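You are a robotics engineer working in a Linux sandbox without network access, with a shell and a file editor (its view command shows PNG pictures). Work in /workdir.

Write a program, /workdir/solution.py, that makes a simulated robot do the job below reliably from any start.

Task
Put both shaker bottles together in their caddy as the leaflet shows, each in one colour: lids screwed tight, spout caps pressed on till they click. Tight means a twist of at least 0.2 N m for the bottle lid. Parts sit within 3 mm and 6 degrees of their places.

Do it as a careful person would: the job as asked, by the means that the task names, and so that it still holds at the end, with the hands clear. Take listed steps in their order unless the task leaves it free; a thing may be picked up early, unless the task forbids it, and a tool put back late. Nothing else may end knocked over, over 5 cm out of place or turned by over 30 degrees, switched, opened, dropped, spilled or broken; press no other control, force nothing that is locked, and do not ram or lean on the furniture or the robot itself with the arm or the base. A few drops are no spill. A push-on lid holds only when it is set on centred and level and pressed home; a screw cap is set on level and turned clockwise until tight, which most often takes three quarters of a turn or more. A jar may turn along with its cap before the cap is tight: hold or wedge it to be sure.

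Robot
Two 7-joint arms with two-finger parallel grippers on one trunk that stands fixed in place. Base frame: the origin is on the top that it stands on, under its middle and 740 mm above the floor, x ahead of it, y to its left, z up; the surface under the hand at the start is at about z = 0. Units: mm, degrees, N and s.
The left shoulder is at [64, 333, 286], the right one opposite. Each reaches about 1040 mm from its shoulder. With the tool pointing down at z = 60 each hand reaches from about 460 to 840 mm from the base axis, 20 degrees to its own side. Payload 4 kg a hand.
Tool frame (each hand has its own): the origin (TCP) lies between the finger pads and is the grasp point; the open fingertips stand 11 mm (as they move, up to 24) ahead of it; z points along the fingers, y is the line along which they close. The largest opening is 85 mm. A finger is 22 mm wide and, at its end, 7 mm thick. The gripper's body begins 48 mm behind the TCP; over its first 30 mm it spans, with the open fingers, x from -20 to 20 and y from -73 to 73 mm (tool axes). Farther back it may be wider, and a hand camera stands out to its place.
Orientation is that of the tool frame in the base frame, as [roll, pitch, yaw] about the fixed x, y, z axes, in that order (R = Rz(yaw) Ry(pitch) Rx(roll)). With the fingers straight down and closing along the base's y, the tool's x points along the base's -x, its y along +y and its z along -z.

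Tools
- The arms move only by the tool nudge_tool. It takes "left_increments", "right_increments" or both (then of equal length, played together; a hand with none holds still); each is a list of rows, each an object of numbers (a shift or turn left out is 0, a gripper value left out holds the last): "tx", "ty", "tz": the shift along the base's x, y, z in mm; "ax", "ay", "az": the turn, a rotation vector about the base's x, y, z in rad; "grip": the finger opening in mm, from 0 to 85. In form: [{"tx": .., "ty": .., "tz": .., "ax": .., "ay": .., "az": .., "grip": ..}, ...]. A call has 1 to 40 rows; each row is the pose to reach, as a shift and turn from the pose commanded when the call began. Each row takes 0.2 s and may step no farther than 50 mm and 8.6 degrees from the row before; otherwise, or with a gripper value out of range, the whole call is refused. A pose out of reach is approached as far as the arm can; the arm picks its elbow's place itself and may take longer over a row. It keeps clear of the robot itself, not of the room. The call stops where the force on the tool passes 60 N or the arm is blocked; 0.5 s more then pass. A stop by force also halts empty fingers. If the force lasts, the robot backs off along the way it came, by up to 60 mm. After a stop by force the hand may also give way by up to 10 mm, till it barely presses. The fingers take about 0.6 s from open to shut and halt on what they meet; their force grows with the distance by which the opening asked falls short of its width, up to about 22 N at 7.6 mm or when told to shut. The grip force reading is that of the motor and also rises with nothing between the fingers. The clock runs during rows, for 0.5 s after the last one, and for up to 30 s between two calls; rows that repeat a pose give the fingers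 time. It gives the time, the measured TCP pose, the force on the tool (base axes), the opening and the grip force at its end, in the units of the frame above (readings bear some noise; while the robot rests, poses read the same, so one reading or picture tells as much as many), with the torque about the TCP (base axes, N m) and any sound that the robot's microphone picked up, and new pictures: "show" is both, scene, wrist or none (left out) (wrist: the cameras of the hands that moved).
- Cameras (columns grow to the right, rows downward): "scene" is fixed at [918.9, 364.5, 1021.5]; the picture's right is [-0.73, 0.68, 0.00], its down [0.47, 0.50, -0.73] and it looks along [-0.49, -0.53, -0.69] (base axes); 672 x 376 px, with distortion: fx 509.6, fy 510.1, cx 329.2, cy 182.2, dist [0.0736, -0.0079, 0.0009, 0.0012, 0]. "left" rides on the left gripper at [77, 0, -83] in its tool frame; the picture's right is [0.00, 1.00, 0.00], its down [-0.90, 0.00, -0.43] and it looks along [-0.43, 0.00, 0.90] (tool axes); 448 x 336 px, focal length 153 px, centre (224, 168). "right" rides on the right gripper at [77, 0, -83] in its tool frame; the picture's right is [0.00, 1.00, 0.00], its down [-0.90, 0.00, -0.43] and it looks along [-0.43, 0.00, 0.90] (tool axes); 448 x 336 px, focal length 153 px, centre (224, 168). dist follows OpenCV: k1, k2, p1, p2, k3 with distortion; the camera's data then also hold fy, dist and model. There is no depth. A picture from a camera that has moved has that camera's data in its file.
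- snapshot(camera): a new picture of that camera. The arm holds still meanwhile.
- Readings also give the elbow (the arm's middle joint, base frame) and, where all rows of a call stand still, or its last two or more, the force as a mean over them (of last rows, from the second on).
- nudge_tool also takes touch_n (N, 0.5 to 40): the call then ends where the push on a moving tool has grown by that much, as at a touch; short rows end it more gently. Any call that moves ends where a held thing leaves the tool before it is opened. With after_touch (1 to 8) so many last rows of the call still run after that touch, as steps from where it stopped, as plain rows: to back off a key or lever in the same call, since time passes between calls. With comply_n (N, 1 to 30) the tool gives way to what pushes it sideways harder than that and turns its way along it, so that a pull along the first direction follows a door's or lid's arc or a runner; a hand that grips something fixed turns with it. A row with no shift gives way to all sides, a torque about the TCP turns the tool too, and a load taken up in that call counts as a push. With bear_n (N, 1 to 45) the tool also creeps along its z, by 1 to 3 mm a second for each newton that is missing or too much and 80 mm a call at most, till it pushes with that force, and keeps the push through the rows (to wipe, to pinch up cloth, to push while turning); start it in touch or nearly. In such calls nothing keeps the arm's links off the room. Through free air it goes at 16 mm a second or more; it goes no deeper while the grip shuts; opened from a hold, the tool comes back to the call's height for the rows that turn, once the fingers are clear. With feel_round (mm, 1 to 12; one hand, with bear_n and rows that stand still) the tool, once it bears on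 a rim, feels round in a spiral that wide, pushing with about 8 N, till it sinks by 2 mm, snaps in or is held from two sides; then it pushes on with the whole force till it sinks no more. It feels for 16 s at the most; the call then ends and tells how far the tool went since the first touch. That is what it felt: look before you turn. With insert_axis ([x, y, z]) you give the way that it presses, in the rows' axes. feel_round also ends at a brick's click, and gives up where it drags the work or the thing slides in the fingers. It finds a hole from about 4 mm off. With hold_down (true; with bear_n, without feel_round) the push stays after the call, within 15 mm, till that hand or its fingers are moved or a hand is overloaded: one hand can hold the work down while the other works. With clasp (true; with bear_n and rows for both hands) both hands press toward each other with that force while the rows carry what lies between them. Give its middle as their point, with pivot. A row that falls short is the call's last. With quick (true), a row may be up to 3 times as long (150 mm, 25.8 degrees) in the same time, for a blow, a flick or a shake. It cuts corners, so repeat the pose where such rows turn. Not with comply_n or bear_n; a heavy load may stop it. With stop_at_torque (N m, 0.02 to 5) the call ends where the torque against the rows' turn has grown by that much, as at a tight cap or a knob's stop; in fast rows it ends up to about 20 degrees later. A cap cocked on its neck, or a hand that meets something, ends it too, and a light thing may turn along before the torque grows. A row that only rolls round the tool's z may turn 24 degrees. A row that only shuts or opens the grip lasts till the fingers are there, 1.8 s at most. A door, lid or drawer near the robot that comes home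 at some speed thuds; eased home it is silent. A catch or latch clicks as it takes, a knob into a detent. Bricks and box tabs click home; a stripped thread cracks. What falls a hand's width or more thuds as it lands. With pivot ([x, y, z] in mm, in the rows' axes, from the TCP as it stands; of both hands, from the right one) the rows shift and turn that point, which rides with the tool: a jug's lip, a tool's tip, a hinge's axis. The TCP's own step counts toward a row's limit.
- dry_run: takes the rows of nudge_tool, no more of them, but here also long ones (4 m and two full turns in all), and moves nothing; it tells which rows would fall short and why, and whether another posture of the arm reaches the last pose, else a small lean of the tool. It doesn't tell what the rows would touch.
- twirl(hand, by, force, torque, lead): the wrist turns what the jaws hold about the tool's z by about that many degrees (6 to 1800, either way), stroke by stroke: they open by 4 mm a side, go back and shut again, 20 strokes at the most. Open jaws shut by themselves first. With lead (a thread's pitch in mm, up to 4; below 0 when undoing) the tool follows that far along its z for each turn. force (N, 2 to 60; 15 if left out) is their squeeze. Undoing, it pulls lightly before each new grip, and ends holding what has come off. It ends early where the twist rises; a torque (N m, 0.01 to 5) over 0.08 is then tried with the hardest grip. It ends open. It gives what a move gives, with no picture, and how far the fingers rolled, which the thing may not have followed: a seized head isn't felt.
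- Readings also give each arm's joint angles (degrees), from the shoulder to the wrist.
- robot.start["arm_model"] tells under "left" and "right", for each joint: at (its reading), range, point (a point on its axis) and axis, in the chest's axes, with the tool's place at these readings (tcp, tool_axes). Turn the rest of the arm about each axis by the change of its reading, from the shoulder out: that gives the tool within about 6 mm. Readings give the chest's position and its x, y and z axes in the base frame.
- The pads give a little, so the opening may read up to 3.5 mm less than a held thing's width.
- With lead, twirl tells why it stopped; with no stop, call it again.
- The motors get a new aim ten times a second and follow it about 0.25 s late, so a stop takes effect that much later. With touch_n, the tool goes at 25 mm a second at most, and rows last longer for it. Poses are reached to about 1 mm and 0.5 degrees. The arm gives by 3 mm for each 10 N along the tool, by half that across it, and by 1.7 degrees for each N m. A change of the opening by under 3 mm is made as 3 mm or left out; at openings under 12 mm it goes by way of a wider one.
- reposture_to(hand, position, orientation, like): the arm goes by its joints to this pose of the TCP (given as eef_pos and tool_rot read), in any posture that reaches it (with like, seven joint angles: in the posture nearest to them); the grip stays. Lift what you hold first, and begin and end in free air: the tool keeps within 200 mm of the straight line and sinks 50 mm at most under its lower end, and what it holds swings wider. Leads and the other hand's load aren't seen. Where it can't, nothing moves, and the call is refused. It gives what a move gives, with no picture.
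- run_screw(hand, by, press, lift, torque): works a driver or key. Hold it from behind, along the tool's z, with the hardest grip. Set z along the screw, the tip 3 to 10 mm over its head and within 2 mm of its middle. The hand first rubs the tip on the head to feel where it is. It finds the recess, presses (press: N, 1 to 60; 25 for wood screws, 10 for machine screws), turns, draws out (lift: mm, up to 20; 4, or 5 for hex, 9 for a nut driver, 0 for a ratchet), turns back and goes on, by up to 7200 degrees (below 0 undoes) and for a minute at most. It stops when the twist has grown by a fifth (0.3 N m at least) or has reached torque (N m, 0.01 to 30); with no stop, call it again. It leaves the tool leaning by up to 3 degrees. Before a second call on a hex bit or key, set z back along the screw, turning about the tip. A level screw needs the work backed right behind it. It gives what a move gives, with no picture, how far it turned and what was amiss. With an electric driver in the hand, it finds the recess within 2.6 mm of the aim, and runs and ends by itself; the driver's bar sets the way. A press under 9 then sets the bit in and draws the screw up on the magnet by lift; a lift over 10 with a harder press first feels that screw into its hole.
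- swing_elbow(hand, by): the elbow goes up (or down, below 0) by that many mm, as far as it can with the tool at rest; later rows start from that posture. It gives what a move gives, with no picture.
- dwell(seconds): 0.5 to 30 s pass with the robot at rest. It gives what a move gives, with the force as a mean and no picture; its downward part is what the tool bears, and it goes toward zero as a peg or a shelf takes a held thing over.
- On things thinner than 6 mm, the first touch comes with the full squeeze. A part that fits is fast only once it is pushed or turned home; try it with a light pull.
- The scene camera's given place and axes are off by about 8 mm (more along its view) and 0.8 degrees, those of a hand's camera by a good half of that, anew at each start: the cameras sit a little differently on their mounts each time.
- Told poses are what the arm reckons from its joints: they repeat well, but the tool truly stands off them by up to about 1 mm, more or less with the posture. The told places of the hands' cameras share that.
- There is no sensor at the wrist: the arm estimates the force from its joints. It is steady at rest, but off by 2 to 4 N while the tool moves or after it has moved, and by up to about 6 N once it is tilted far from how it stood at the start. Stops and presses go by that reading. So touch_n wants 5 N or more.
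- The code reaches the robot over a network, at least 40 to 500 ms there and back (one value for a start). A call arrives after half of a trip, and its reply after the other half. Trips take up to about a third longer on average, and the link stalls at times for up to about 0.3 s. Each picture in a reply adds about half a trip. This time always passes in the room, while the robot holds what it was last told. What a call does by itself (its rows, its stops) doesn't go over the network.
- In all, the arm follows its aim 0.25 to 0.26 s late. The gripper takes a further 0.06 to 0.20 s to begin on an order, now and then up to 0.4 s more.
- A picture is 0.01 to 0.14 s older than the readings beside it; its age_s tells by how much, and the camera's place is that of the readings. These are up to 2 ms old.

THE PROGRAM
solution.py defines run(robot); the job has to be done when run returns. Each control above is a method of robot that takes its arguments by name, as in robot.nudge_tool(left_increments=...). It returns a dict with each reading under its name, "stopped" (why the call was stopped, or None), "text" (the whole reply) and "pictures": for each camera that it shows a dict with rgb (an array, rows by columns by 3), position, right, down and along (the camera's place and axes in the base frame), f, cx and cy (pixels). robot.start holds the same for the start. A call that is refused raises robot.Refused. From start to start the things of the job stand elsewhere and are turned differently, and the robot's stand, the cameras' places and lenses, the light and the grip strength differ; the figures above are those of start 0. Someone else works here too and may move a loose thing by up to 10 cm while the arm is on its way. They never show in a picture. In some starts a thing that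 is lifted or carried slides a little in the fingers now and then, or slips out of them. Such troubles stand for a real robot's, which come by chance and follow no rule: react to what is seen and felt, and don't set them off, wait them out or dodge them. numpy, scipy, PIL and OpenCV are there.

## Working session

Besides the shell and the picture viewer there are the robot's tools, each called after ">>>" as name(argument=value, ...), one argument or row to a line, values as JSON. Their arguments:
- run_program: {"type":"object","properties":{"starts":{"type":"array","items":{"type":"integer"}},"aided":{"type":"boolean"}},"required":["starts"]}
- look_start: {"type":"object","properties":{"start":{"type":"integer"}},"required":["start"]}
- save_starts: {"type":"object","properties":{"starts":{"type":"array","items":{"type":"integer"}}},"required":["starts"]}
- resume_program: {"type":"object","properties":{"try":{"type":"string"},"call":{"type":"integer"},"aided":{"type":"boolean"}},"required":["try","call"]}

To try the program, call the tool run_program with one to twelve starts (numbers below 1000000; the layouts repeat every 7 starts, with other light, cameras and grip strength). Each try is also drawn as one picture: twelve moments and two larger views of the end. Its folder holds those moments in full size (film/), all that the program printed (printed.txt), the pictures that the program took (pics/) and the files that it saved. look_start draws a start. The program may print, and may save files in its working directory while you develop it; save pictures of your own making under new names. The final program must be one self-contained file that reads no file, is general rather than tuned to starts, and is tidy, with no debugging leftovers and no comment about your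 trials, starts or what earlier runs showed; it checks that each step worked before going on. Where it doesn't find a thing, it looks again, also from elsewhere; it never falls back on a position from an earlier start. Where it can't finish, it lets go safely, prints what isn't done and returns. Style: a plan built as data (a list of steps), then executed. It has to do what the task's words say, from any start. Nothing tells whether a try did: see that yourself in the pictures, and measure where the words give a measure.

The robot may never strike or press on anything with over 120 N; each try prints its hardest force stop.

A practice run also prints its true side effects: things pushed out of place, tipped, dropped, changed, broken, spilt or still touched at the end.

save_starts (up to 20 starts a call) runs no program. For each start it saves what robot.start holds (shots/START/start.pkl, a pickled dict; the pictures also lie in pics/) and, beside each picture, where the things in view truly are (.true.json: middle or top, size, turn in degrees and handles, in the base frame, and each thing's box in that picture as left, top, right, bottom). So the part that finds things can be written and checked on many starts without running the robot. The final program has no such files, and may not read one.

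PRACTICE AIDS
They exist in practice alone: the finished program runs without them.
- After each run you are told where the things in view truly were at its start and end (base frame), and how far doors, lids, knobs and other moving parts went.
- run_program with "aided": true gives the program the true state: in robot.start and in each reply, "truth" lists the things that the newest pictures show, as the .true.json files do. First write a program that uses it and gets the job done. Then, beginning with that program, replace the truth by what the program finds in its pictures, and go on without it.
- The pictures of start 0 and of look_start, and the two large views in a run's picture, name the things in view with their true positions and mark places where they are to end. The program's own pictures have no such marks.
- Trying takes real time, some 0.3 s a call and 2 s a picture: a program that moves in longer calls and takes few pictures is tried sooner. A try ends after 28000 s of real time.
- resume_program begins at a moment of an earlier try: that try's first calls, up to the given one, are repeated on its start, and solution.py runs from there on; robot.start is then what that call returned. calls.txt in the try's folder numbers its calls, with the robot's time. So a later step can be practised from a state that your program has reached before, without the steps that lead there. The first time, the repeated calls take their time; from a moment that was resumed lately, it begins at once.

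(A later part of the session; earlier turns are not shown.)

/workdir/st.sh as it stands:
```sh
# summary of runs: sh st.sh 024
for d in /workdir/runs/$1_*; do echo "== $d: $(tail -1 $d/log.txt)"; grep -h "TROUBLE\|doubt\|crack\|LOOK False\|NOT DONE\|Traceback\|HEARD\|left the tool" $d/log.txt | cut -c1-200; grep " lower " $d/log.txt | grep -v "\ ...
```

>>> run_program(
  starts=[118,120,121,123],
  aided=true,
)

```text
start 118: the program ran to its end; ended at 1296 s after 654 calls; force stops 0; side effects: none; picture: runs/042_start118/film.png
truly, at the start (base frame, mm): bottle caddy middle [200.0, -351.0, 17.0], turned 77.0 degrees; shaker bottle middle [172.0, -599.0, 62.0], turned 91.0 degrees; mixing ball middle [282.0, -597.0, 18.0], turned 91.0 degrees; strainer grid middle [262.0, -57.0, 17.0], turned 100.0 degrees; shaker bottle middle [173.0, -689.0, 52.0], turned 91.0 degrees; mixing ball middle [283.0, -687.0, 18.0], turned 91.0 degrees; strainer grid middle [247.0, 32.0, 17.0], turned 100.0 degrees; bottle lid middle [163.0, 17.0, 22.0], turned 100.0 degrees; spout cap middle [321.0, 44.0, 12.0], turned 100.0 degrees; bottle lid middle [179.0, -72.0, 22.0], turned 100.0 degrees; spout cap middle [336.0, -44.0, 12.0], turned 100.0 degrees; bottle tray middle [222.0, -643.0, 8.0], turned 91.0 degrees; napkin middle [49.0, -957.0, 18.0], its own corners [[84.0, -911.0, 1.0], [134.0, -979.0, 15.0], [20.0, -1058.0, 1.0], [-68.0, -847.0, 1.0]], 32% lying open; bottle lid tray middle [245.0, -15.0, 8.0], turned 100.0 degrees
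truly, at the end (base frame, mm): bottle caddy middle [200.0, -350.0, 17.0], turned 77.0 degrees; shaker bottle middle [190.0, -398.0, 68.0], turned 12.0 degrees; mixing ball middle [209.0, -309.0, 29.0], turned 148.0 degrees; shaker bottle middle [212.0, -302.0, 58.0], turned -180.0 degrees; bottle lid middle [190.0, -398.0, 132.0], turned 159.0 degrees; spout cap middle [190.0, -398.0, 148.0], turned 14.0 degrees; bottle lid middle [212.0, -302.0, 112.0], turned -81.0 degrees; spout cap middle [212.0, -302.0, 128.0], turned 88.0 degrees; bottle tray middle [222.0, -643.0, 8.0], turned 91.0 degrees; napkin middle [49.0, -957.0, 18.0], its own corners [[84.0, -911.0, 1.0], [134.0, -979.0, 15.0], [20.0, -1058.0, 1.0], [-68.0, -847.0, 1.0]], 32% lying open
Mishap: the teal bottle has slipped out of the fingers
DONE

start 120: the program ran to its end; ended at 986 s after 617 calls; force stops 0; side effects: none; picture: runs/042_start120/film.png
truly, at the start (base frame, mm): bottle caddy middle [206.0, -323.0, 17.0], turned 103.0 degrees; shaker bottle middle [180.0, -595.0, 62.0], turned 90.0 degrees; mixing ball middle [290.0, -595.0, 18.0], turned 90.0 degrees; strainer grid middle [219.0, -52.0, 17.0], turned 91.0 degrees; shaker bottle middle [180.0, -685.0, 52.0], turned 90.0 degrees; mixing ball middle [290.0, -685.0, 18.0], turned 90.0 degrees; strainer grid middle [217.0, 38.0, 17.0], turned 91.0 degrees; bottle lid middle [132.0, 37.0, 22.0], turned 91.0 degrees; spout cap middle [292.0, 40.0, 12.0], turned 91.0 degrees; bottle lid middle [134.0, -53.0, 22.0], turned 91.0 degrees; spout cap middle [294.0, -50.0, 12.0], turned 91.0 degrees; bottle tray middle [230.0, -640.0, 8.0], turned 90.0 degrees; napkin middle [49.0, -957.0, 18.0], its own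 corners [[85.0, -911.0, 1.0], [134.0, -979.0, 15.0], [20.0, -1058.0, 1.0], [-67.0, -847.0, 1.0]], 32% lying open; bottle lid tray middle [208.0, -7.0, 8.0], turned 91.0 degrees
truly, at the end (base frame, mm): bottle caddy middle [207.0, -324.0, 17.0], turned 103.0 degrees; shaker bottle middle [219.0, -373.0, 68.0], turned 133.0 degrees; shaker bottle middle [196.0, -275.0, 58.0], turned 163.0 degrees; bottle lid middle [219.0, -373.0, 132.0], turned 179.0 degrees; spout cap middle [219.0, -373.0, 148.0], turned 17.0 degrees; bottle lid middle [196.0, -275.0, 112.0], turned -106.0 degrees; spout cap middle [196.0, -275.0, 128.0], turned 61.0 degrees; bottle tray middle [230.0, -640.0, 8.0], turned 90.0 degrees; napkin middle [49.0, -957.0, 18.0], its own corners [[85.0, -911.0, 1.0], [134.0, -979.0, 15.0], [20.0, -1058.0, 1.0], [-67.0, -847.0, 1.0]], 32% lying open
DONE

start 121: the program ran to its end; ended at 1213 s after 586 calls; force stops 0; side effects: none; picture: runs/042_start121/film.png
truly, at the start (base frame, mm): bottle caddy middle [205.0, -378.0, 17.0], turned -94.0 degrees; shaker bottle middle [229.0, -118.0, 62.0], turned -90.0 degrees; mixing ball middle [119.0, -118.0, 18.0], turned -90.0 degrees; strainer grid middle [161.0, -660.0, 17.0], turned -96.0 degrees; shaker bottle middle [229.0, -28.0, 52.0], turned -90.0 degrees; mixing ball middle [119.0, -28.0, 18.0], turned -90.0 degrees; strainer grid middle [151.0, -750.0, 17.0], turned -96.0 degrees; bottle lid middle [235.0, -759.0, 22.0], turned -96.0 degrees; spout cap middle [76.0, -741.0, 12.0], turned -96.0 degrees; bottle lid middle [245.0, -670.0, 22.0], turned -96.0 degrees; spout cap middle [86.0, -652.0, 12.0], turned -96.0 degrees; bottle lid tray middle [166.0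, -706.0, 8.0], turned -96.0 degrees; bottle tray middle [179.0, -73.0, 8.0], turned -90.0 degrees; napkin middle [351.0, 257.0, 18.0], its own corners [[315.0, 211.0, 1.0], [266.0, 279.0, 15.0], [380.0, 358.0, 1.0], [467.0, 147.0, 1.0]], 32% lying open; shaker leaflet middle [479.0, -355.0, 133.0], turned -85.0 degrees
truly, at the end (base frame, mm): bottle caddy middle [161.0, -392.0, 17.0], turned -116.0 degrees; shaker bottle middle [189.0, -352.0, 72.0], turned -128.0 degrees; strainer grid middle [198.0, -357.0, 127.0], turned -44.0 degrees; shaker bottle middle [133.0, -435.0, 61.0], turned 142.0 degrees; mixing ball middle [129.0, -435.0, 31.0], turned 113.0 degrees; bottle lid middle [179.0, -73.0, 22.0], turned 70.0 degrees; spout cap middle [76.0, -741.0, 12.0], turned -96.0 degrees; bottle lid middle [124.0, -433.0, 114.0], turned 75.0 degrees; spout cap middle [86.0, -652.0, 12.0], turned -96.0 degrees; napkin middle [351.0, 257.0, 18.0], its own corners [[315.0, 211.0, 1.0], [266.0, 279.0, 15.0], [380.0, 358.0, 1.0], [467.0, 147.0, 1.0]], 32% lying open; bottle lid tray middle [165.0, -706.0, 8.0], turned -96.0 degrees
Mishap: the teal bottle is not to be seen
Mishap: the teal bottle is not to be seen
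Mishap: the teal bottle is not to be seen
Mishap: the teal bottle is not to be seen
Mishap: the teal bottle is not to be seen
Mishap: the teal bottle is not to be seen
NOT DONE screw the lids tight

start 123: the program ran to its end; ended at 980 s after 617 calls; force stops 0; side effects: none; picture: runs/042_start123/film.png
truly, at the start (base frame, mm): bottle caddy middle [195.0, -352.0, 17.0], turned 99.0 degrees; shaker bottle middle [172.0, -587.0, 62.0], turned 93.0 degrees; mixing ball middle [282.0, -582.0, 18.0], turned 93.0 degrees; strainer grid middle [227.0, -61.0, 17.0], turned 87.0 degrees; shaker bottle middle [176.0, -677.0, 52.0], turned 93.0 degrees; mixing ball middle [286.0, -672.0, 18.0], turned 93.0 degrees; strainer grid middle [232.0, 29.0, 17.0], turned 87.0 degrees; bottle lid middle [147.0, 33.0, 22.0], turned 87.0 degrees; spout cap middle [307.0, 24.0, 12.0], turned 87.0 degrees; bottle lid middle [143.0, -57.0, 22.0], turned 87.0 degrees; spout cap middle [302.0, -65.0, 12.0], turned 87.0 degrees; bottle lid tray middle [220.0, -16.0, 8.0], turned 87.0 degrees; bottle tray middle [224.0, -629.0, 8.0], turned 93.0 degrees; napkin middle [49.0, -957.0, 18.0], its own corners [[84.0, -911.0, 1.0], [134.0, -979.0, 15.0], [20.0, -1058.0, 1.0], [-68.0, -847.0, 1.0]], 32% lying open
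truly, at the end (base frame, mm): bottle caddy middle [197.0, -352.0, 17.0], turned 98.0 degrees; shaker bottle middle [205.0, -402.0, 68.0], turned 133.0 degrees; mixing ball middle [186.0, -298.0, 29.0], turned 154.0 degrees; strainer grid middle [205.0, -401.0, 125.0], turned -5.0 degrees; shaker bottle middle [190.0, -304.0, 58.0], turned -179.0 degrees; bottle lid middle [205.0, -402.0, 132.0], turned 175.0 degrees; spout cap middle [205.0, -402.0, 148.0], turned -3.0 degrees; bottle lid middle [190.0, -304.0, 112.0], turned -65.0 degrees; spout cap middle [190.0, -304.0, 128.0], turned 71.0 degrees; bottle tray middle [224.0, -629.0, 8.0], turned 93.0 degrees; napkin middle [49.0, -957.0, 18.0], its own corners [[84.0, -911.0, 1.0], [134.0, -979.0, 15.0], [20.0, -1058.0, 1.0], [-68.0, -847.0, 1.0]], 32% lying open
DONE
```

```bash
cd /workdir && sh st.sh 042; grep -E "height|TRUE lid|stroke| screw " runs/042_start123/log.txt | cut -c1-150 | head -100
```

```text
== /workdir/runs/042_start118: 1296.2 #654 real time 1903 cpu 45
 217.9 #93    . nud r 11 [199.1, -470.2, 182.5] [-50.  22.] F [0.3, 0.1, -0.4] w 0.0 q [-52  14  -6 123   0  66  -4]  stopped in row 7 (right hand): the held thing left the tool; the commanded pose is
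 217.9 #93 TROUBLE the teal bottle has slipped out of the fingers
 234.8 #101 found teal bottle 0.78 [ 241.6 -524.7   27. ] [0.9 0.5 0. ]
 295.2 #126 found teal bottle 0.76 [ 185.4 -643.2    4.3] [-0. -0.  1.]
== /workdir/runs/042_start120:  986.0 #617 real time 1468 cpu 43
== /workdir/runs/042_start121: 1213.1 #586 real time 1474 cpu 42
 776.0 #397 LOOK False teal bottle err [18.6 23.2 -4. ] tilt 11/0.0 | HELD teal lid err [ 0.3 -0.5 -0.3] tilt 0/0.4
 776.0 #397 TROUBLE the teal bottle is not to be seen
 848.9 #428 LOOK False teal bottle err [18.6 23.2 -4. ] tilt 11/0.0 | HELD teal lid err [ 0.2 -0.4 -0.1] tilt 0/0.4
 848.9 #428 TROUBLE the teal bottle is not to be seen
 932.3 #464 LOOK False teal bottle err [18.6 23.2 -4. ] tilt 11/0.0 | HELD teal lid err [ 0.6 -0.6  0.4] tilt 0/0.2
 932.3 #464 TROUBLE the teal bottle is not to be seen
1015.9 #501 LOOK False teal bottle err [18.6 23.2 -4. ] tilt 11/0.0 | HELD teal lid err [ 0.6 -0.3  0.1] tilt 0/0.4
1015.9 #501 TROUBLE the teal bottle is not to be seen
1101.0 #538 LOOK False teal bottle err [18.6 23.2 -4. ] tilt 11/0.0 | HELD teal lid err [ 0.2 -0.7 -0.3] tilt 0/0.4
1101.0 #538 TROUBLE the teal bottle is not to be seen
1184.4 #575 LOOK False teal bottle err [18.6 23.2 -4. ] tilt 11/0.0 | HELD teal lid err [ 1.2 -0.8 -0.6] tilt 0/0.5
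1184.4 #575 TROUBLE the teal bottle is not to be seen
1213.1 #586 NOT DONE
 753.3 #384 found teal lid 0.68 [ 254.6 -680.7    4. ] [0. 0. 1.]
 820.2 #415 found teal lid 0.86 [178.9 -75.3   3.7] [0. 0. 1.]
 892.8 #445 found teal lid 0.86 [180.1 -75.1   3.8] [ 0. -0.  1.]
 975.4 #482 found teal lid 0.87 [179.8 -74.8   3.8] [ 0. -0.  1.]
1060.9 #519 found teal lid 0.87 [178.1 -75.1   4. ] [-0. -0.  1.]
1144.5 #556 found teal lid 0.86 [179.4 -74.6   4. ] [-0. -0.  1.]
== /workdir/runs/042_start123:  979.9 #616 real time 1514 cpu 40
 608.5 #370 found teal lid 0.75 [132.9 -32.    4. ] [0. 0. 1.]
 356.6 #208 STEP 7 screw yellow lid
 398.9 #236 screw left (np.float64(260.0), np.float64(-85.0)) 30 [ 190.3 -294.5   66.7] turner 320 29
 437.9 #253 height 0.63 0.62 [189.19, -303.67, 103.68]
 437.9 #253 TRUE lid 100.5 yaw 117.0 tilt 0
 442.7 #256 stroke 40 [0.1 0.3 0.1] [ 0.6  0.2 -0.3] [ 1.1 -0.3 -1.3]
 446.1 #259 height 0.62 0.62 [189.12, -303.53, 103.14]
 446.1 #259 TRUE lid 99.5 yaw 77.0 tilt 0
 451.2 #262 stroke 40 [-0.1  0.2  0. ] [ 0.5  0.1 -0.2] [0.5 1.7 2.5]
 454.6 #265 height 0.61 0.66 [188.88, -303.38, 102.63]
 454.6 #265 TRUE lid 99.5 yaw 37.0 tilt 0
 459.4 #268 stroke 40 [0.  0.2 0.2] [0.5 0.2 0.1] [ 1.6  0.7 -1.5]
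 462.8 #271 height 0.52 0.65 [188.77, -303.59, 102.03]
 462.8 #271 TRUE lid 98.5 yaw -3.0 tilt 0
 467.5 #274 stroke 40 [0.2 0.2 0. ] [ 0.4  0.2 -0.1] [ 0.9 -1.4 -1.1]
 471.1 #277 height 0.62 0.67 [188.76, -303.71, 101.44]
 471.1 #277 TRUE lid 98.5 yaw -43.0 tilt 0
 476.2 #280 stroke 40 [ 0.   0.1 -0. ] [ 0.6  0.2 -0.1] [ 0.1  0.8 -1.9]
 479.6 #283 height 0.62 0.66 [188.86, -303.74, 101.17]
 479.6 #283 TRUE lid 97.5 yaw -82.0 tilt 0
 485.7 #287 stroke 40 [ 0.1 -0.   0. ] [0.4 0.1 0. ] [-0.2  0.2 -1.8]
 489.2 #290 height 0.57 0.66 [188.87, -303.84, 100.56]
 489.2 #290 TRUE lid 97.5 yaw -123.0 tilt 0
 494.5 #293 stroke 40 [ 0.2  0.2 -0. ] [ 0.6  0.1 -0. ] [-0.8 -0.2 -1.9]
 497.9 #296 height 0.61 0.63 [189.07, -303.84, 100.27]
 497.9 #296 TRUE lid 96.5 yaw -163.0 tilt 0
 503.2 #299 stroke 40 [0.1 0.3 0. ] [ 0.8  0.1 -0.1] [-0.8  0.7 -2.7]
 506.6 #302 height 0.69 0.58 [188.87, -303.83, 99.76]
 506.6 #302 TRUE lid 96.5 yaw 157.0 tilt 0
 512.4 #306 stroke 40 [0.  0.2 0.1] [0.5 0.1 0. ] [ 0.9  0.  -1.6]
 515.7 #309 height 0.62 0.58 [188.94, -304.01, 99.25]
 515.7 #309 TRUE lid 96.5 yaw 117.0 tilt 0
 521.0 #312 stroke 40 [-0.   0.1 -0. ] [ 0.7  0.1 -0.1] [-1.8  2.1 -0.4]
 524.4 #315 height 0.59 0.62 [188.68, -304.42, 98.75]
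 524.4 #315 TRUE lid 95.5 yaw 77.0 tilt 0
 529.7 #318 stroke 40 [0.1 0.3 0.1] [ 0.3  0.1 -0.1] [ 1.6 -1.1 -1.9]
 533.3 #321 height 0.62 0.62 [188.77, -303.84, 98.43]
 533.3 #321 TRUE lid 95.5 yaw 38.0 tilt 0
 539.5 #325 stroke 40 [ 0.1  0.1 -0. ] [ 0.4  0.2 -0.1] [-0.4 -0.2 -1.2]
 542.9 #328 height 0.57 0.65 [188.66, -303.94, 98.0]
 542.9 #328 TRUE lid 94.5 yaw -3.0 tilt 0
 547.7 #331 stroke 40 [0.2 0.  0.1] [ 0.5  0.3 -0.3] [-1.  -0.1 -1.4]
 551.1 #334 height 0.57 0.66 [188.6, -303.99, 97.49]
 551.1 #334 TRUE lid 94.5 yaw -42.0 tilt 0
 556.2 #337 stroke 39 [0.1 0.1 0.7] [ 0.4  0.1 -0.7] [ 0.8 -1.  -1.1]
 559.6 #340 height 0.59 0.65 [188.23, -303.9, 97.32]
 559.6 #340 TRUE lid 94.5 yaw -63.0 tilt 1
 563.5 #343 stroke 2 [ 0.1  0.  -0.1] [0.5 0.1 0.2] [ 0.3  1.1 -1.7]
 565.5 #346 height 0.59 0.64 [188.0, -303.42, 97.55]
 565.5 #346 TRUE lid 94.5 yaw -65.0 tilt 1
 569.0 #349 stroke 2 [ 0.   0.1 -0. ] [0.7 0.1 0.1] [-0.5  1.6 -2.4]
 571.2 #352 height 0.59 0.65 [187.34, -303.08, 97.37]
 571.2 #352 TRUE lid 94.5 yaw -66.0 tilt 1
 583.6 #359 STEP 8 screw teal lid
 646.7 #397 screw right (np.float64(70.0), np.float64(-78.0)) -30 [ 202.1 -408.8   79.7] turner 250 -29
 681.8 #413 height 0.84 0.75 [204.57, -401.42, 120.05]
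 681.8 #413 TRUE lid 120.5 yaw -2.0 tilt 0
 687.9 #417 stroke 40 [ 0.1 -0.   0.1] [ 0.1 -0.   0.4] [-0.3 -1.5  2.6]
 691.7 #420 height 0.84 0.75 [204.54, -401.46, 119.57]
 691.7 #420 TRUE lid 119.5 yaw -41.0 tilt 0
 698.0 #424 stroke 40 [-0.1  0.3  0.1] [ 0.  -0.1  0.3] [2.6 0.5 3.5]
 701.5 #427 height 0.85 0.75 [204.55, -401.43, 119.21]
 701.5 #427 TRUE lid 119.5 yaw -82.0 tilt 0
 708.8 #432 stroke 40 [0.3 0.3 0. ] [0.2 0.  0.4] [ 1.2 -0.6  1.5]
 712.4 #435 height 0.84 0.74 [204.49, -401.52, 118.79]
 712.4 #435 TRUE lid 118.5 yaw -122.0 tilt 0
 719.2 #440 stroke 40 [ 0.1 -0.1  0.2] [0.1 0.1 0.5] [-1.5 -0.5  6.2]
 722.6 #443 height 0.83 0.74 [204.48, -401.38, 118.35]
 722.6 #443 TRUE lid 118.5 yaw -161.0 tilt 0
 729.3 #448 stroke 40 [-0.2  0.   0.1] [0.1 0.  0.4] [0.7 2.2 3.7]
 732.9 #451 height 0.83 0.74 [204.53, -401.22, 117.85]
 732.9 #451 TRUE lid 117.5 yaw 158.0 tilt 0
 738.0 #454 stroke 40 [-0.2  0.3  0.1] [-0.1  0.1  0.4] [2.2 2.2 3. ]
 741.5 #457 height 0.86 0.75 [204.45, -401.46, 117.49]
 741.5 #457 TRUE lid 117.5 yaw 118.0 tilt 0
 746.3 #460 stroke 40 [-0.2 -0.2  0. ] [0.3 0.1 0.1] [2.  1.4 1.8]
 749.8 #463 height 0.83 0.75 [204.47, -401.47, 117.01]
 749.8 #463 TRUE lid 116.5 yaw 77.0 tilt 0
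 754.6 #466 stroke 40 [ 0.2  0.1 -0.1] [ 0.1 -0.2 -0. ] [3.6 0.2 2. ]
 758.0 #469 height 0.85 0.73 [204.17, -401.13, 116.67]
 758.0 #469 TRUE lid 116.5 yaw 37.0 tilt 0
 764.3 #473 stroke 40 [-0.2  0.1  0.1] [ 0.3 -0.1 -0.1] [0.6 2.2 4.1]
 767.7 #476 height 0.8 0.74 [204.21, -401.15, 116.29]
 767.7 #476 TRUE lid 116.5 yaw -2.0 tilt 0
 772.6 #479 stroke 40 [-0.1  0.2 -0.1] [ 0.3 -0.1  0.4] [0.9 0.5 6.6]
 777.8 #482 height 0.82 0.74 [204.11, -401.2, 115.83]
 777.8 #482 TRUE lid 115.5 yaw -42.0 tilt 0
 784.9 #486 stroke 40 [-0.2  0.3 -0. ] [0.2 0.  0.2] [1.  2.7 3. ]
 788.5 #489 height 0.83 0.73 [204.18, -401.14, 115.35]
 788.5 #489 TRUE lid 115.5 yaw -83.0 tilt 0
 794.8 #493 stroke 40 [-0.1  0.4 -0. ] [ 0.5 -0.1  0.2] [3.2 2.5 4.9]
 798.6 #496 height 0.84 0.73 [204.15, -401.27, 115.03]
 798.6 #496 TRUE lid 114.5 yaw -123.0 tilt 0
 803.3 #499 stroke 40 [0.  0.3 0.2] [ 0.4 -0.1  0.1] [0.5 1.4 3.2]
 806.9 #502 height 0.83 0.73 [204.07, -401.34, 114.57]
 806.9 #502 TRUE lid 114.5 yaw -163.0 tilt 0
 812.7 #506 stroke 22 [-0.1  0.5 -0.1] [ 0.2 -0.1  0.6] [1.5 1.7 1.1]
 815.4 #509 height 0.83 0.72 [204.91, -401.53, 114.3]
 815.4 #509 TRUE lid 114.5 yaw 177.0 tilt 0
 823.5 #514 stroke 39 [0.1 0.2 0.4] [ 0.1 -0.2 -0.1] [4.7 0.7 2.8]
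 826.9 #517 height 0.85 0.72 [204.86, -401.57, 114.19]
```

```bash
cd /workdir && ls src src/w 2>/dev/null | head -100; ls; wc -l src/*.py
```

```text
src:
a_base.py
b_world.py
c_eyes.py
c_sight.py
c_stub.py
d_motion.py
dev.py
e_skills.py
final.py
mk.sh
pics
res.sh
runs
shots
solution.py
src
st.sh
start0
sub.py
w
  197 src/a_base.py
  252 src/b_world.py
  347 src/c_eyes.py
  197 src/c_sight.py
   75 src/c_stub.py
  229 src/d_motion.py
  103 src/dev.py
  450 src/e_skills.py
 1850 total
```

```bash
cd /workdir && cat src/e_skills.py
```

```text
# ---------------------------------------------------------------- picking and placing

TILTS = (0, 8, -8, 15, -15, 22, -22, 30)
YAWS = range(-180, 180, 15)
VIEW_HEIGHT, HOLD_RISE = 65.0, 80.0


def grasp_place(part, foot, axes):
    """Where the TCP goes to hold the upright part with its foot here."""
    above, inset = {"bottle": (part.height - 44, 20), "ball": (6, 6), "grid": (12, 6)}.get(part.kind, (2.5, 6))
    ahead = axes[:, 2]
    tips = foot + (above + 11 * np.linalg.norm(ahead[:2])) * UP + inset * ahead * [1, 1, 0]
    return tips - reach_of_tips(part.width) * ahead


def fallen_grasp_place(part, height, axes):
    """Where the TCP goes to hold a fallen part at this height along its axis."""
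    ahead = axes[:, 2]
    tips = part.foot + height * part.axis + 10 * ahead
    tips[2] = max(tips[2], TRAY_FLOOR + 3 + 11 * np.linalg.norm(ahead[:2]))
    return tips - reach_of_tips(part.width) * ahead


def upright_tilt(axis):
    """The tilt of the tool at which a part stands upright that has this axis in the fingers."""
    return np.degrees(np.arctan2(-axis[0], -axis[2]))


def stances(hand, place_for, tilt, openings, rise, without, yaws=YAWS):
    """The usable ways to stand at a spot with this tilt: (cost, roll, posture, opening)."""
    found, cell, least = [], hand.cell, 0.5 if hand.load else 2.5
    rooms = [hand.room(opening, cell.rest(cell.other(hand)), without) for opening in openings]
    for yaw in yaws:
        axes = attitude(yaw, tilt)
        low = hand.arm.inverse(place_for(axes), axes)
        if low.slack() < least or (high := low.shifted(rise * UP)).slack() < least:
            continue
        roll, slack = wrap(yaw - hand.arm.outward(low.place)), min(low.slack(), high.slack())
        column = low, replace(low, place=low.place + 20 * UP)
        for opening, room in zip(openings, rooms):
            near, far = min(map(room, column)), room(high)
            if near > least / 2 and far > 6 + least:
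                cost = abs(roll) / 12 + 1.5 * max(8 - slack, 0) + 2 * max(5 - near, 0) + max(15 - far, 0)
                found.append((cost + (openings[0] - opening) / 2 + cell.variation(), roll, low, opening))
    return found


def seat_stances(hand, part, place_for, tilt):
    world = hand.cell.world
    return stances(hand, place_for, tilt, (part.width + 10,), ENTRY_DEPTH[part.kind] + VIEW_HEIGHT,
                   [part, world.support(part), *world.stack(part.colour)])


def openings_for(part):
    return min(part.width + 22, 85), part.width + 10


def grasps(cell, part):
    """Ways to take an upright part that also serve at its seat: (cost, hand, posture, opening)."""
    least = np.inf
    for higher, tilt, hand in product((0, 7), TILTS, cell.hands):
        foot, seat = part.foot + higher * UP, cell.world.seat(part) + higher * UP
        puts = 6 * higher + abs(tilt) < least and seat_stances(hand, part, partial(grasp_place, part, seat), tilt)
        picks = puts and stances(hand, partial(grasp_place, part, foot), tilt, openings_for(part), 110, [part])
        for cost, roll, posture, opening in picks or ():
            cost += 6 * higher + abs(tilt) + min(put[0] + abs(roll - put[1]) / 6 for put in puts)
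            least = min(least, cost)
            yield cost, hand, posture, opening


def righting_grasps(cell, part):
    """Ways to take a fallen part across its axis so that the wrist can turn it upright."""
    yaws = bearing(part.axis) + np.array([0, 180]) if abs(part.axis[2]) < 0.97 else YAWS
    heights = {"bottle": (part.height - 32, part.height / 2, 22), "grid": (2,)}.get(part.kind, (8,))
    for height, tilt, hand in product(heights, range(-64, 45, 9), cell.hands):
        place_for = partial(fallen_grasp_place, part, height)
        for cost, _, posture, opening in stances(hand, place_for, tilt, openings_for(part), 90, [], yaws):
            cost += abs(tilt) / 4 + abs(upright_tilt(part.axis @ posture.axes) + 15) + heights[0] - height
            yield cost, hand, posture, opening


def cheapest(ways, aim):
    """The way that costs least, without its cost."""
    if not ways:
        raise Trouble(f"no way to {aim}")
    return min(ways, key=lambda way: way[0])[1:]


def stays(cell, hand, thing, within):
    """Look at the thing, and for it if it has gone; tells whether it is about where it was thought to be."""
    before = np.array([thing.foot, thing.top])
    if cell.eyes.look(hand, thing, cell.eyes.view(hand)):
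        return np.linalg.norm([thing.foot, thing.top] - before, axis=1).max() < within
    if thing.fitted or not cell.eyes.search(thing):
        raise Trouble(f"the {thing} is not to be seen")
    return False


def fetch(cell, part):
    """Take the part; returns the hand that holds it."""
    for _ in range(6):
        ways = list((grasps if part.upright else righting_grasps)(cell, part))
        part.disturbed |= not ways
        hand, pick, opening = cheapest(ways, f"take the {part}")
        tips = pick.place[2] - reach_of_tips(opening) - 11 * abs(pick.axes[2, 0])
        offset, clear = pick.place - part.foot, (max(item[-1] for item in part.blocks()) + 8 - tips) * UP
        cell.use(hand).grip(opening)
        hand.travel(pick.shifted(clear + 55 * UP))
        if not stays(cell, hand, part, 8):
            continue
        hand.move(part.foot + offset + clear, pick.axes, step=12)
        if not stays(cell, hand, part, 4):
            continue
        hand.move(part.foot + offset + clear, pick.axes, within=0.8)
        if hand.feel(part.foot + offset - hand.place, force=6) > 2 or abs(hand.grip(0) - part.width + 1) > 3.5:
            part.disturbed = True
            hand.grip(opening)
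            hand.rise(clear[2] + 20)
            raise Trouble(f"the fingers did not get hold of the {part}")
        hand.load = part, (part.foot - hand.place) @ hand.axes * [1, 0, 1], unit(part.axis @ hand.axes * [1, 0, 1])
        return hand
    raise Trouble(f"the {part} does not stay where it was seen")


def resting_tilts(part, axis):
    """The tool's tilts at which to set the part down, the best first; one that would topple is laid flat."""
    upright = upright_tilt(axis)
    tilts = list(dict.fromkeys(np.clip(upright, [-85, -75, -66, -55, -40, -20], [50, 42, 35, 28, 20, 10])))
    if lean := {"bottle": 16, "cap": 35}.get(part.kind):
        return [tilt for tilt in tilts if abs(tilt - upright) < lean] + [upright - np.copysign(90, upright)]
    return tilts


def resting_place(cell, hand):
    """A free spot for the held part, and the posture that has it just over that spot."""
    part, foot, axis = hand.load
    points = np.vstack(part.pieces) @ frame_of(axis).T + foot

    def place_for(spot, axes):
        return spot - np.r_[(axes @ points.mean(axis=0))[:2], (points @ axes[2]).min() - 4]

    yaws = yaw_and_tilt(hand.axes)[0] + np.arange(0, 360, 30)
    for tilt, spot in product(resting_tilts(part, axis), cell.world.free_spots(part)):
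        if found := stances(hand, partial(place_for, spot), tilt, (part.width + 12,), 60, [part], yaws):
            return spot, cheapest(found, f"set the {part} down")[1]
    raise Trouble(f"no room to set the {part} down")


def set_down(cell, hand):
    part, (spot, put) = hand.load[0], resting_place(cell, hand)
    cell.use(hand).travel(put.shifted(40 * UP))
    hand.feel(-50 * UP, force=5)
    hand.release(12)
    part.foot, part.frame, part.disturbed = spot, np.eye(3), True
    hand.rise(60, step=10)


def stand_back(hand, place, axes, distances):
    """Go to the place, but as far back from it as there is room, which brings the camera over it."""
    room, back = hand.room(hand.opening), -heading(yaw_and_tilt(axes)[0])
    goals = [hand.arm.inverse(place + distance * back, axes) for distance in distances]
    hand.travel(next((goal for goal in goals if goal.slack() > 2 and room(goal) > 8), goals[-1]))


def hover(cell, hand):
    """Bring the held part over its seat and measure both there; returns the tool's yaw."""
    world, part = cell.world, hand.load[0]
    for _ in range(4):
        seat, (_, foot, axis) = world.seat(part), hand.load
        now = wrap(yaw_and_tilt(hand.axes)[0] - hand.arm.outward(hand.place))
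        puts = seat_stances(hand, part, lambda axes: seat - axes @ foot, upright_tilt(axis))
        put, = cheapest([(cost + abs(roll - now) / 6, put) for cost, roll, put, _ in puts], f"place the {part}")
        cell.use(hand)
        stand_back(hand, put.place + (ENTRY_DEPTH[part.kind] + VIEW_HEIGHT) * UP, put.axes, (30, 15, 0))
        if stays(cell, hand, world.support(part), 8) and np.linalg.norm(world.seat(part) - seat) < 8:
            return yaw_and_tilt(put.axes)[0]
    raise Trouble(f"the {world.support(part)} does not stay where it was seen")


def bed_down(hand, yaw):
    """Feel round about for a lower seat, since a lid can hang askew on the rim and the grid's knob."""
    start, axes = hand.place, hand.axes
    for distance, angle in ((2, 180), (2, 0), (2, 90), (2, 270), (0, 0)):
        hand.rise(6)
        hand.move(start + distance * heading(yaw + angle) + 6 * UP, axes, within=0.6)
        hand.feel(-12 * UP)
        note("bed", distance, angle, round(hand.place[2] - start[2], 1))
        if hand.place[2] < start[2] - 1:
            return


def lower(cell, hand, yaw, spread):
    """Lower the held part to its seat, trying this far round about if it meets the rim; tells whether it went in."""
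    part, foot, axis = hand.load
    axes, depth = attitude(yaw, upright_tilt(axis)), ENTRY_DEPTH[part.kind]
    # The ball drops in from above: any deeper, and the fingertips could wedge in the bottle's mouth.
    beyond = 0 if part.kind == "ball" else 9
    aim, level = cell.world.seat(part) - axes @ foot, hand.place[2]
    offsets = [spread * heading(angle + 30 * spread) for angle in range(0, 360, 60) if spread]
    hand.move(np.r_[aim[:2], level], axes)
    for place in aim + np.array([np.zeros(3), *offsets]):
        hand.move(place + (depth + 7) * UP, axes, step=15, within=0.6)
        short = hand.feel(place - beyond * UP - hand.place) - beyond
        note("lower", part, place - aim, "short", round(short, 1))
        if short < max(min(depth / 2, 9), 3.5):
            if part.kind == "lid" and short > 0.5:
                bed_down(hand, yaw)
            return True
        hand.rise(5)
    hand.rise(level - hand.place[2])
    return False


def insert(cell, hand):
    """Carry the held part to its seat, let it go there and see that it sits."""
    world, part = cell.world, hand.load[0]
    cell.heard = ""
    if not any(lower(cell, hand, hover(cell, hand), spread) for spread in (0, 1.3, 2.6)):
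        raise Trouble(f"the {part} does not go into its place")
    hand.release(6 if part.kind in ("ball", "grid") else 12)
    world.set_in(part)
    hand.rise(85 if part.kind == "bottle" else 55)
    hand.grip(85)
    check_seated(cell, hand, part)


def check_seated(cell, hand, part):
    """Look at the part in its seat, if need be from above; if it does not show, make sure that it lies nowhere else."""
    stand_back(hand, hand.place, hand.axes, (60, 40, 20, 0))
    views = chain([cell.eyes.view(hand)], cell.eyes.views_of(hand, part.middle))
    if not any(cell.eyes.look(hand, part, view) for view in views):
        part.fitted = False
        if cell.eyes.search(part):
            raise Trouble(f"the {part} is not in its place")
        cell.world.set_in(part)


def install(cell, part):
    """Fetch a part and set it into its place; one that has fallen over is first stood up."""
    for _ in range(5):
        if part.fitted:
            return
        if part.disturbed and not cell.eyes.search(part):
            raise Trouble(f"the {part} is not to be seen")
        hand = fetch(cell, part)
        (insert if part.upright else set_down)(cell, hand)
    raise Trouble(f"the {part} does not stand up")


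# ---------------------------------------------------------------- screwing and pressing

def turning_ways(hand, lid, room):
    """The ways to swing the seated lid to and fro: (distance, merit, spheres, yaw, tilt, posture above)."""
    opening, foot = lid.width + 12, hand.cell.world.seat(lid) - LID_TRAVEL * UP
    for tilt in (0, 8, -8, 15, -15, 22, -22, 29, -29):
        ring = []
        for yaw in range(0, 360, 10):
            low = hand.arm.inverse(grasp_place(lid, foot, attitude(yaw, tilt)), attitude(yaw, tilt))
            ring.append((low, room(low.hand(opening)) if low.slack() > 2 else 0))
        for index in range(36):
            sweep, distances = zip(*[ring[(index + step) % 36] for step in range(-2, 3)])
            if min(distances) < 4 or np.ptp([posture.joints[6] for posture in sweep]) > 150:
                continue
            above = sweep[-1].shifted(60 * UP)
            slack = min(posture.slack() for posture in (*sweep, above))
            if slack > 2:
                swept = [(item.hand(opening), item.links()) for item in sweep[::2]]
                body = [np.vstack(spheres) for spheres in zip(*swept)]
                stretch = max(50 - min(posture.joints[3] for posture in sweep), 0)
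                yield min(distances), min(slack, 9) / 3 - abs(tilt) / 5 - stretch / 3, body, 10 * index, tilt, above


def holding_ways(hand, bottle, room):
    """The ways to hold the bottle from the side: (distance, merit, spheres, posture)."""
    stack = np.array([block(bottle.foot, bottle.top[2] + 16, bottle.radius + 1)])
    for yaw, tilt, drop, swivel in product(range(0, 360, 10), (-85, -78, -70, 58), (48, 40), range(-60, 61, 30)):
        axes = attitude(yaw, tilt)
        posture = hand.arm.inverse(bottle.top - drop * UP - 8 * axes[:, 2], axes, swivel)
        if posture.slack() < 4 or (above := posture.shifted(HOLD_RISE * UP)).slack() < 4:
            continue
        distance = min(room(np.vstack([item.hand(bottle.width + 22), item.links()[:9]])) for item in (posture, above))
        if distance > 4 and clearance(posture.hand(bottle.width + 22), stack) > 4:
            merit = min(posture.slack(), above.slack(), 15) / 3 - abs(swivel) / 30
            yield distance, merit - hand.cell.variation(), (posture.hand(bottle.width), posture.links()), posture


def choose_screwing(cell, bottle, lid):
    """The hand that holds the bottle, its posture, and the other hand's yaw, tilt and posture above the lid."""
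    room, pairs = cell.world.room(cell.world.stack(bottle.colour)), []
    for holder in cell.hands:
        turns = list(turning_ways(cell.other(holder), lid, room))
        for hold, turning in product(holding_ways(holder, bottle, room) if turns else (), turns):
            links = gap(hold[2][1], turning[2][1])
            near = np.array([hold[0], turning[0], apart(hold[2], turning[2]), (links - 30) / 2])
            if near.min() > 4:
                pairs.append((hold[1] + turning[1] - (120 / near).sum(), holder, hold[3], *turning[3:]))
    for _, holder, hold, yaw, tilt, above in sorted(pairs, key=lambda pair: -pair[0])[:400]:
        turner, over = cell.other(holder), hold.shifted(HOLD_RISE * UP)
        if (route(cell.rest(turner), above, turner.room(lid.width + 12, hold), 40) and
                route(cell.rest(holder), over, holder.room(bottle.width + 22, cell.rest(turner)), 40)):
            return holder, hold, yaw, tilt, above
    raise Trouble(f"no room for two hands at the {bottle}")


def turn_tight(cell, holder, lid, yaw, tilt):
    """Turn the lid clockwise, stroke by stroke, until it is down and turns no further."""
    turner, tight, heights, resisted = cell.other(holder), cell.world.seat(lid)[2] - LID_TRAVEL, [], 0
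    for stroke in range(30):
        if (height := cell.eyes.height(holder, lid)) is not None:
            heights.append(height)
            lid.foot[2] = np.clip(np.mean(heights[-2:]), tight, tight + LID_TRAVEL)
        # Weak fingers slip on the tight lid before the wrist feels it: then it has to be seen to sink no more.
        still = stroke > 18 and len(heights) > 5 and np.mean(heights[-6:-3]) - np.mean(heights[-3:]) < 0.5
        if lid.foot[2] < tight + 0.6 * LID_TRAVEL and (resisted > 1 or still):
            return True
        attitudes = [attitude(yaw - angle, tilt) for angle in range(-20, 21, 5)]
        sweep = [(grasp_place(lid, lid.foot, axes), axes) for axes in attitudes]
        turner.move(*sweep[0], within=0.8)
        if abs(turner.grip(0) - lid.width + 1) > 4:
            raise Trouble(f"the fingers did not get hold of the {lid}")
        resisted += bool(turner.play(sweep[1:], stop_at_torque=0.75))
        done = wrap(yaw + 20 - yaw_and_tilt(turner.axes)[0])
        note("stroke", round(done), turner.reading("wrist_torque"), holder.reading("wrist_torque"), turner.reading("contact_force"))
        turner.grip(lid.width + 12)
        turner.play(turner.line(*sweep[:max(round(done / 5), 1)][::-1], swing=8))
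    return False


def screw(cell, lid):
    """Hold the bottle with one hand and turn the lid with the other until it is tight."""
    install(cell, lid)
    bottle = cell.world.support(lid)
    holder, hold, yaw, tilt, above = choose_screwing(cell, bottle, lid)
    note("screw", holder.side, yaw_and_tilt(hold.axes), hold.swivel, hold.place, "turner", yaw, tilt)
    turner, planned = cell.other(holder), bottle.foot.copy()
    cell.use(holder).grip(bottle.width + 22)
    holder.travel(hold.shifted(HOLD_RISE * UP))
    holder.move(hold.place + (bottle.foot - planned) + HOLD_RISE * UP, hold.axes, step=12, within=0.8)
    if holder.feel(-HOLD_RISE * UP, force=8, step=5) > 3 or abs(holder.grip(0) - bottle.width + 1) > 4:
        raise Trouble(f"the fingers did not get hold of the {bottle}")
    turner.grip(lid.width + 12)
    turner.travel(above)
    if not stays(cell, turner, lid, 8):
        raise Trouble(f"the {lid} has moved")
    turner.move(grasp_place(lid, lid.foot, above.axes) + 25 * UP, above.axes, step=12, within=0.7)
    if turner.feel(-25 * UP) > 2:
        raise Trouble(f"the fingers do not get round the {lid}")
    tight = turn_tight(cell, holder, lid, yaw, tilt)
    turner.rise(25)
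    turner.move(above.place, above.axes)
    holder.grip(bottle.width + 22)
    turner.park()
    holder.rise(HOLD_RISE, step=12)
    if not tight:
        lid.fitted = lid.foot[2] < cell.world.seat(lid)[2] - LID_TRAVEL / 3
        raise Trouble(f"the {lid} does not screw down")
    lid.foot[2] = cell.world.seat(lid)[2] - LID_TRAVEL


def press(cell, cap):
    """Press the cap on with the closed fingertips until it clicks."""
    def place_for(axes):
        edge = 9 * axes[:, 0] * -np.sign(round(axes[2, 0], 2))
        return cap.top - reach_of_tips(0) * axes[:, 2] - edge

    install(cell, cap)
    ways = [(cost + abs(tilt) + 8 * hand.parked, hand, posture) for hand, tilt in product(cell.hands, TILTS)
            for cost, _, posture, _ in stances(hand, place_for, tilt, (0,), 50, [cap])]
    hand, posture = cheapest(ways, f"press the {cap}")
    cell.use(hand).travel(posture.shifted(50 * UP))
    hand.grip(0)
    hand.move(place_for(posture.axes) + 8 * UP, posture.axes, step=10, within=0.7)
    touched = hand.feel(-14 * UP) > 0.5
    for force in (20, 32, 45) if touched else ():
        hand.play([(hand.place, hand.axes)] * 8, bear_n=force)
        note("press", force, hand.place, hand.reading("contact_force"), cell.heard)
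        if "snap" in cell.heard:
            break
    hand.rise(55)
    hand.grip(85)
    check_seated(cell, hand, cap)
    if "snap" not in cell.heard:
        raise Trouble(f"the {cap} has not clicked")


# ---------------------------------------------------------------- the job

def survey(cell):
    cell.eyes.survey()


def withdraw(cell):
    for hand in cell.hands:
        hand.park()


def let_go(cell):
    """Set down what is held, open the fingers and take the hands clear, the upper one first if it can."""
    for hand in 2 * sorted(cell.hands, key=lambda hand: -hand.place[2]):
        with suppress(Trouble, cell.robot.Refused):
            if hand.load:
                set_down(cell, hand)
            elif hand.place[2] < 180 and cell.world.room()(hand.posture.hand(hand.opening)) < 10:
                hand.grip(hand.opening + 14)
                if hand.room(85, without=cell.world.parts.values())(hand.posture.shifted(HOLD_RISE * UP)) > -5:
                    hand.feel(HOLD_RISE * UP, force=12, step=5)
            hand.park()


# The leaflet's steps in their order; within a step either colour may go first.
PLAN = [
    ("find all parts", survey, None),
    ("stand the bottles in the caddy", install, "bottle"),
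    ("put a mixing ball into each bottle", install, "ball"),
    ("set the strainer grids in", install, "grid"),
    ("screw the lids tight", screw, "lid"),
    ("press the spout caps on", press, "cap"),
    ("take the hands away", withdraw, None),
]


def carry_out(cell, skill, kind):
    """Do one step of the plan, starting afresh after a mishap; returns the parts for which it is not done."""
    pending = [[cell.world.parts[kind, colour]] for colour in BOTTLE_RADIUS] if kind else [[]]
    cell.failures = 0
    while pending and cell.failures < 6:
        try:
            checkpoint(cell, skill, pending[0])
            skill(cell, *pending[0])
            pending, cell.failures = pending[1:], 0
        except (Trouble, cell.robot.Refused) as trouble:
            print(f"Mishap: {trouble}")
            note("TROUBLE", trouble)
            let_go(cell)
            cell.failures += 1
            if cell.failures % 2 == 0:
                pending.reverse()
    return pending


def run(robot):
    cell = Cell(robot)
    for index, (_, skill, kind) in enumerate(PLAN):
        if pending := carry_out(cell, skill, kind):
            parts = "".join(f" ({part})" for parts in pending for part in parts)
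            print("Not done: " + "; ".join([PLAN[index][0] + parts, *(step[0] for step in PLAN[index + 1:])]))
            return
    print("Both shakers stand assembled in the caddy.")
```

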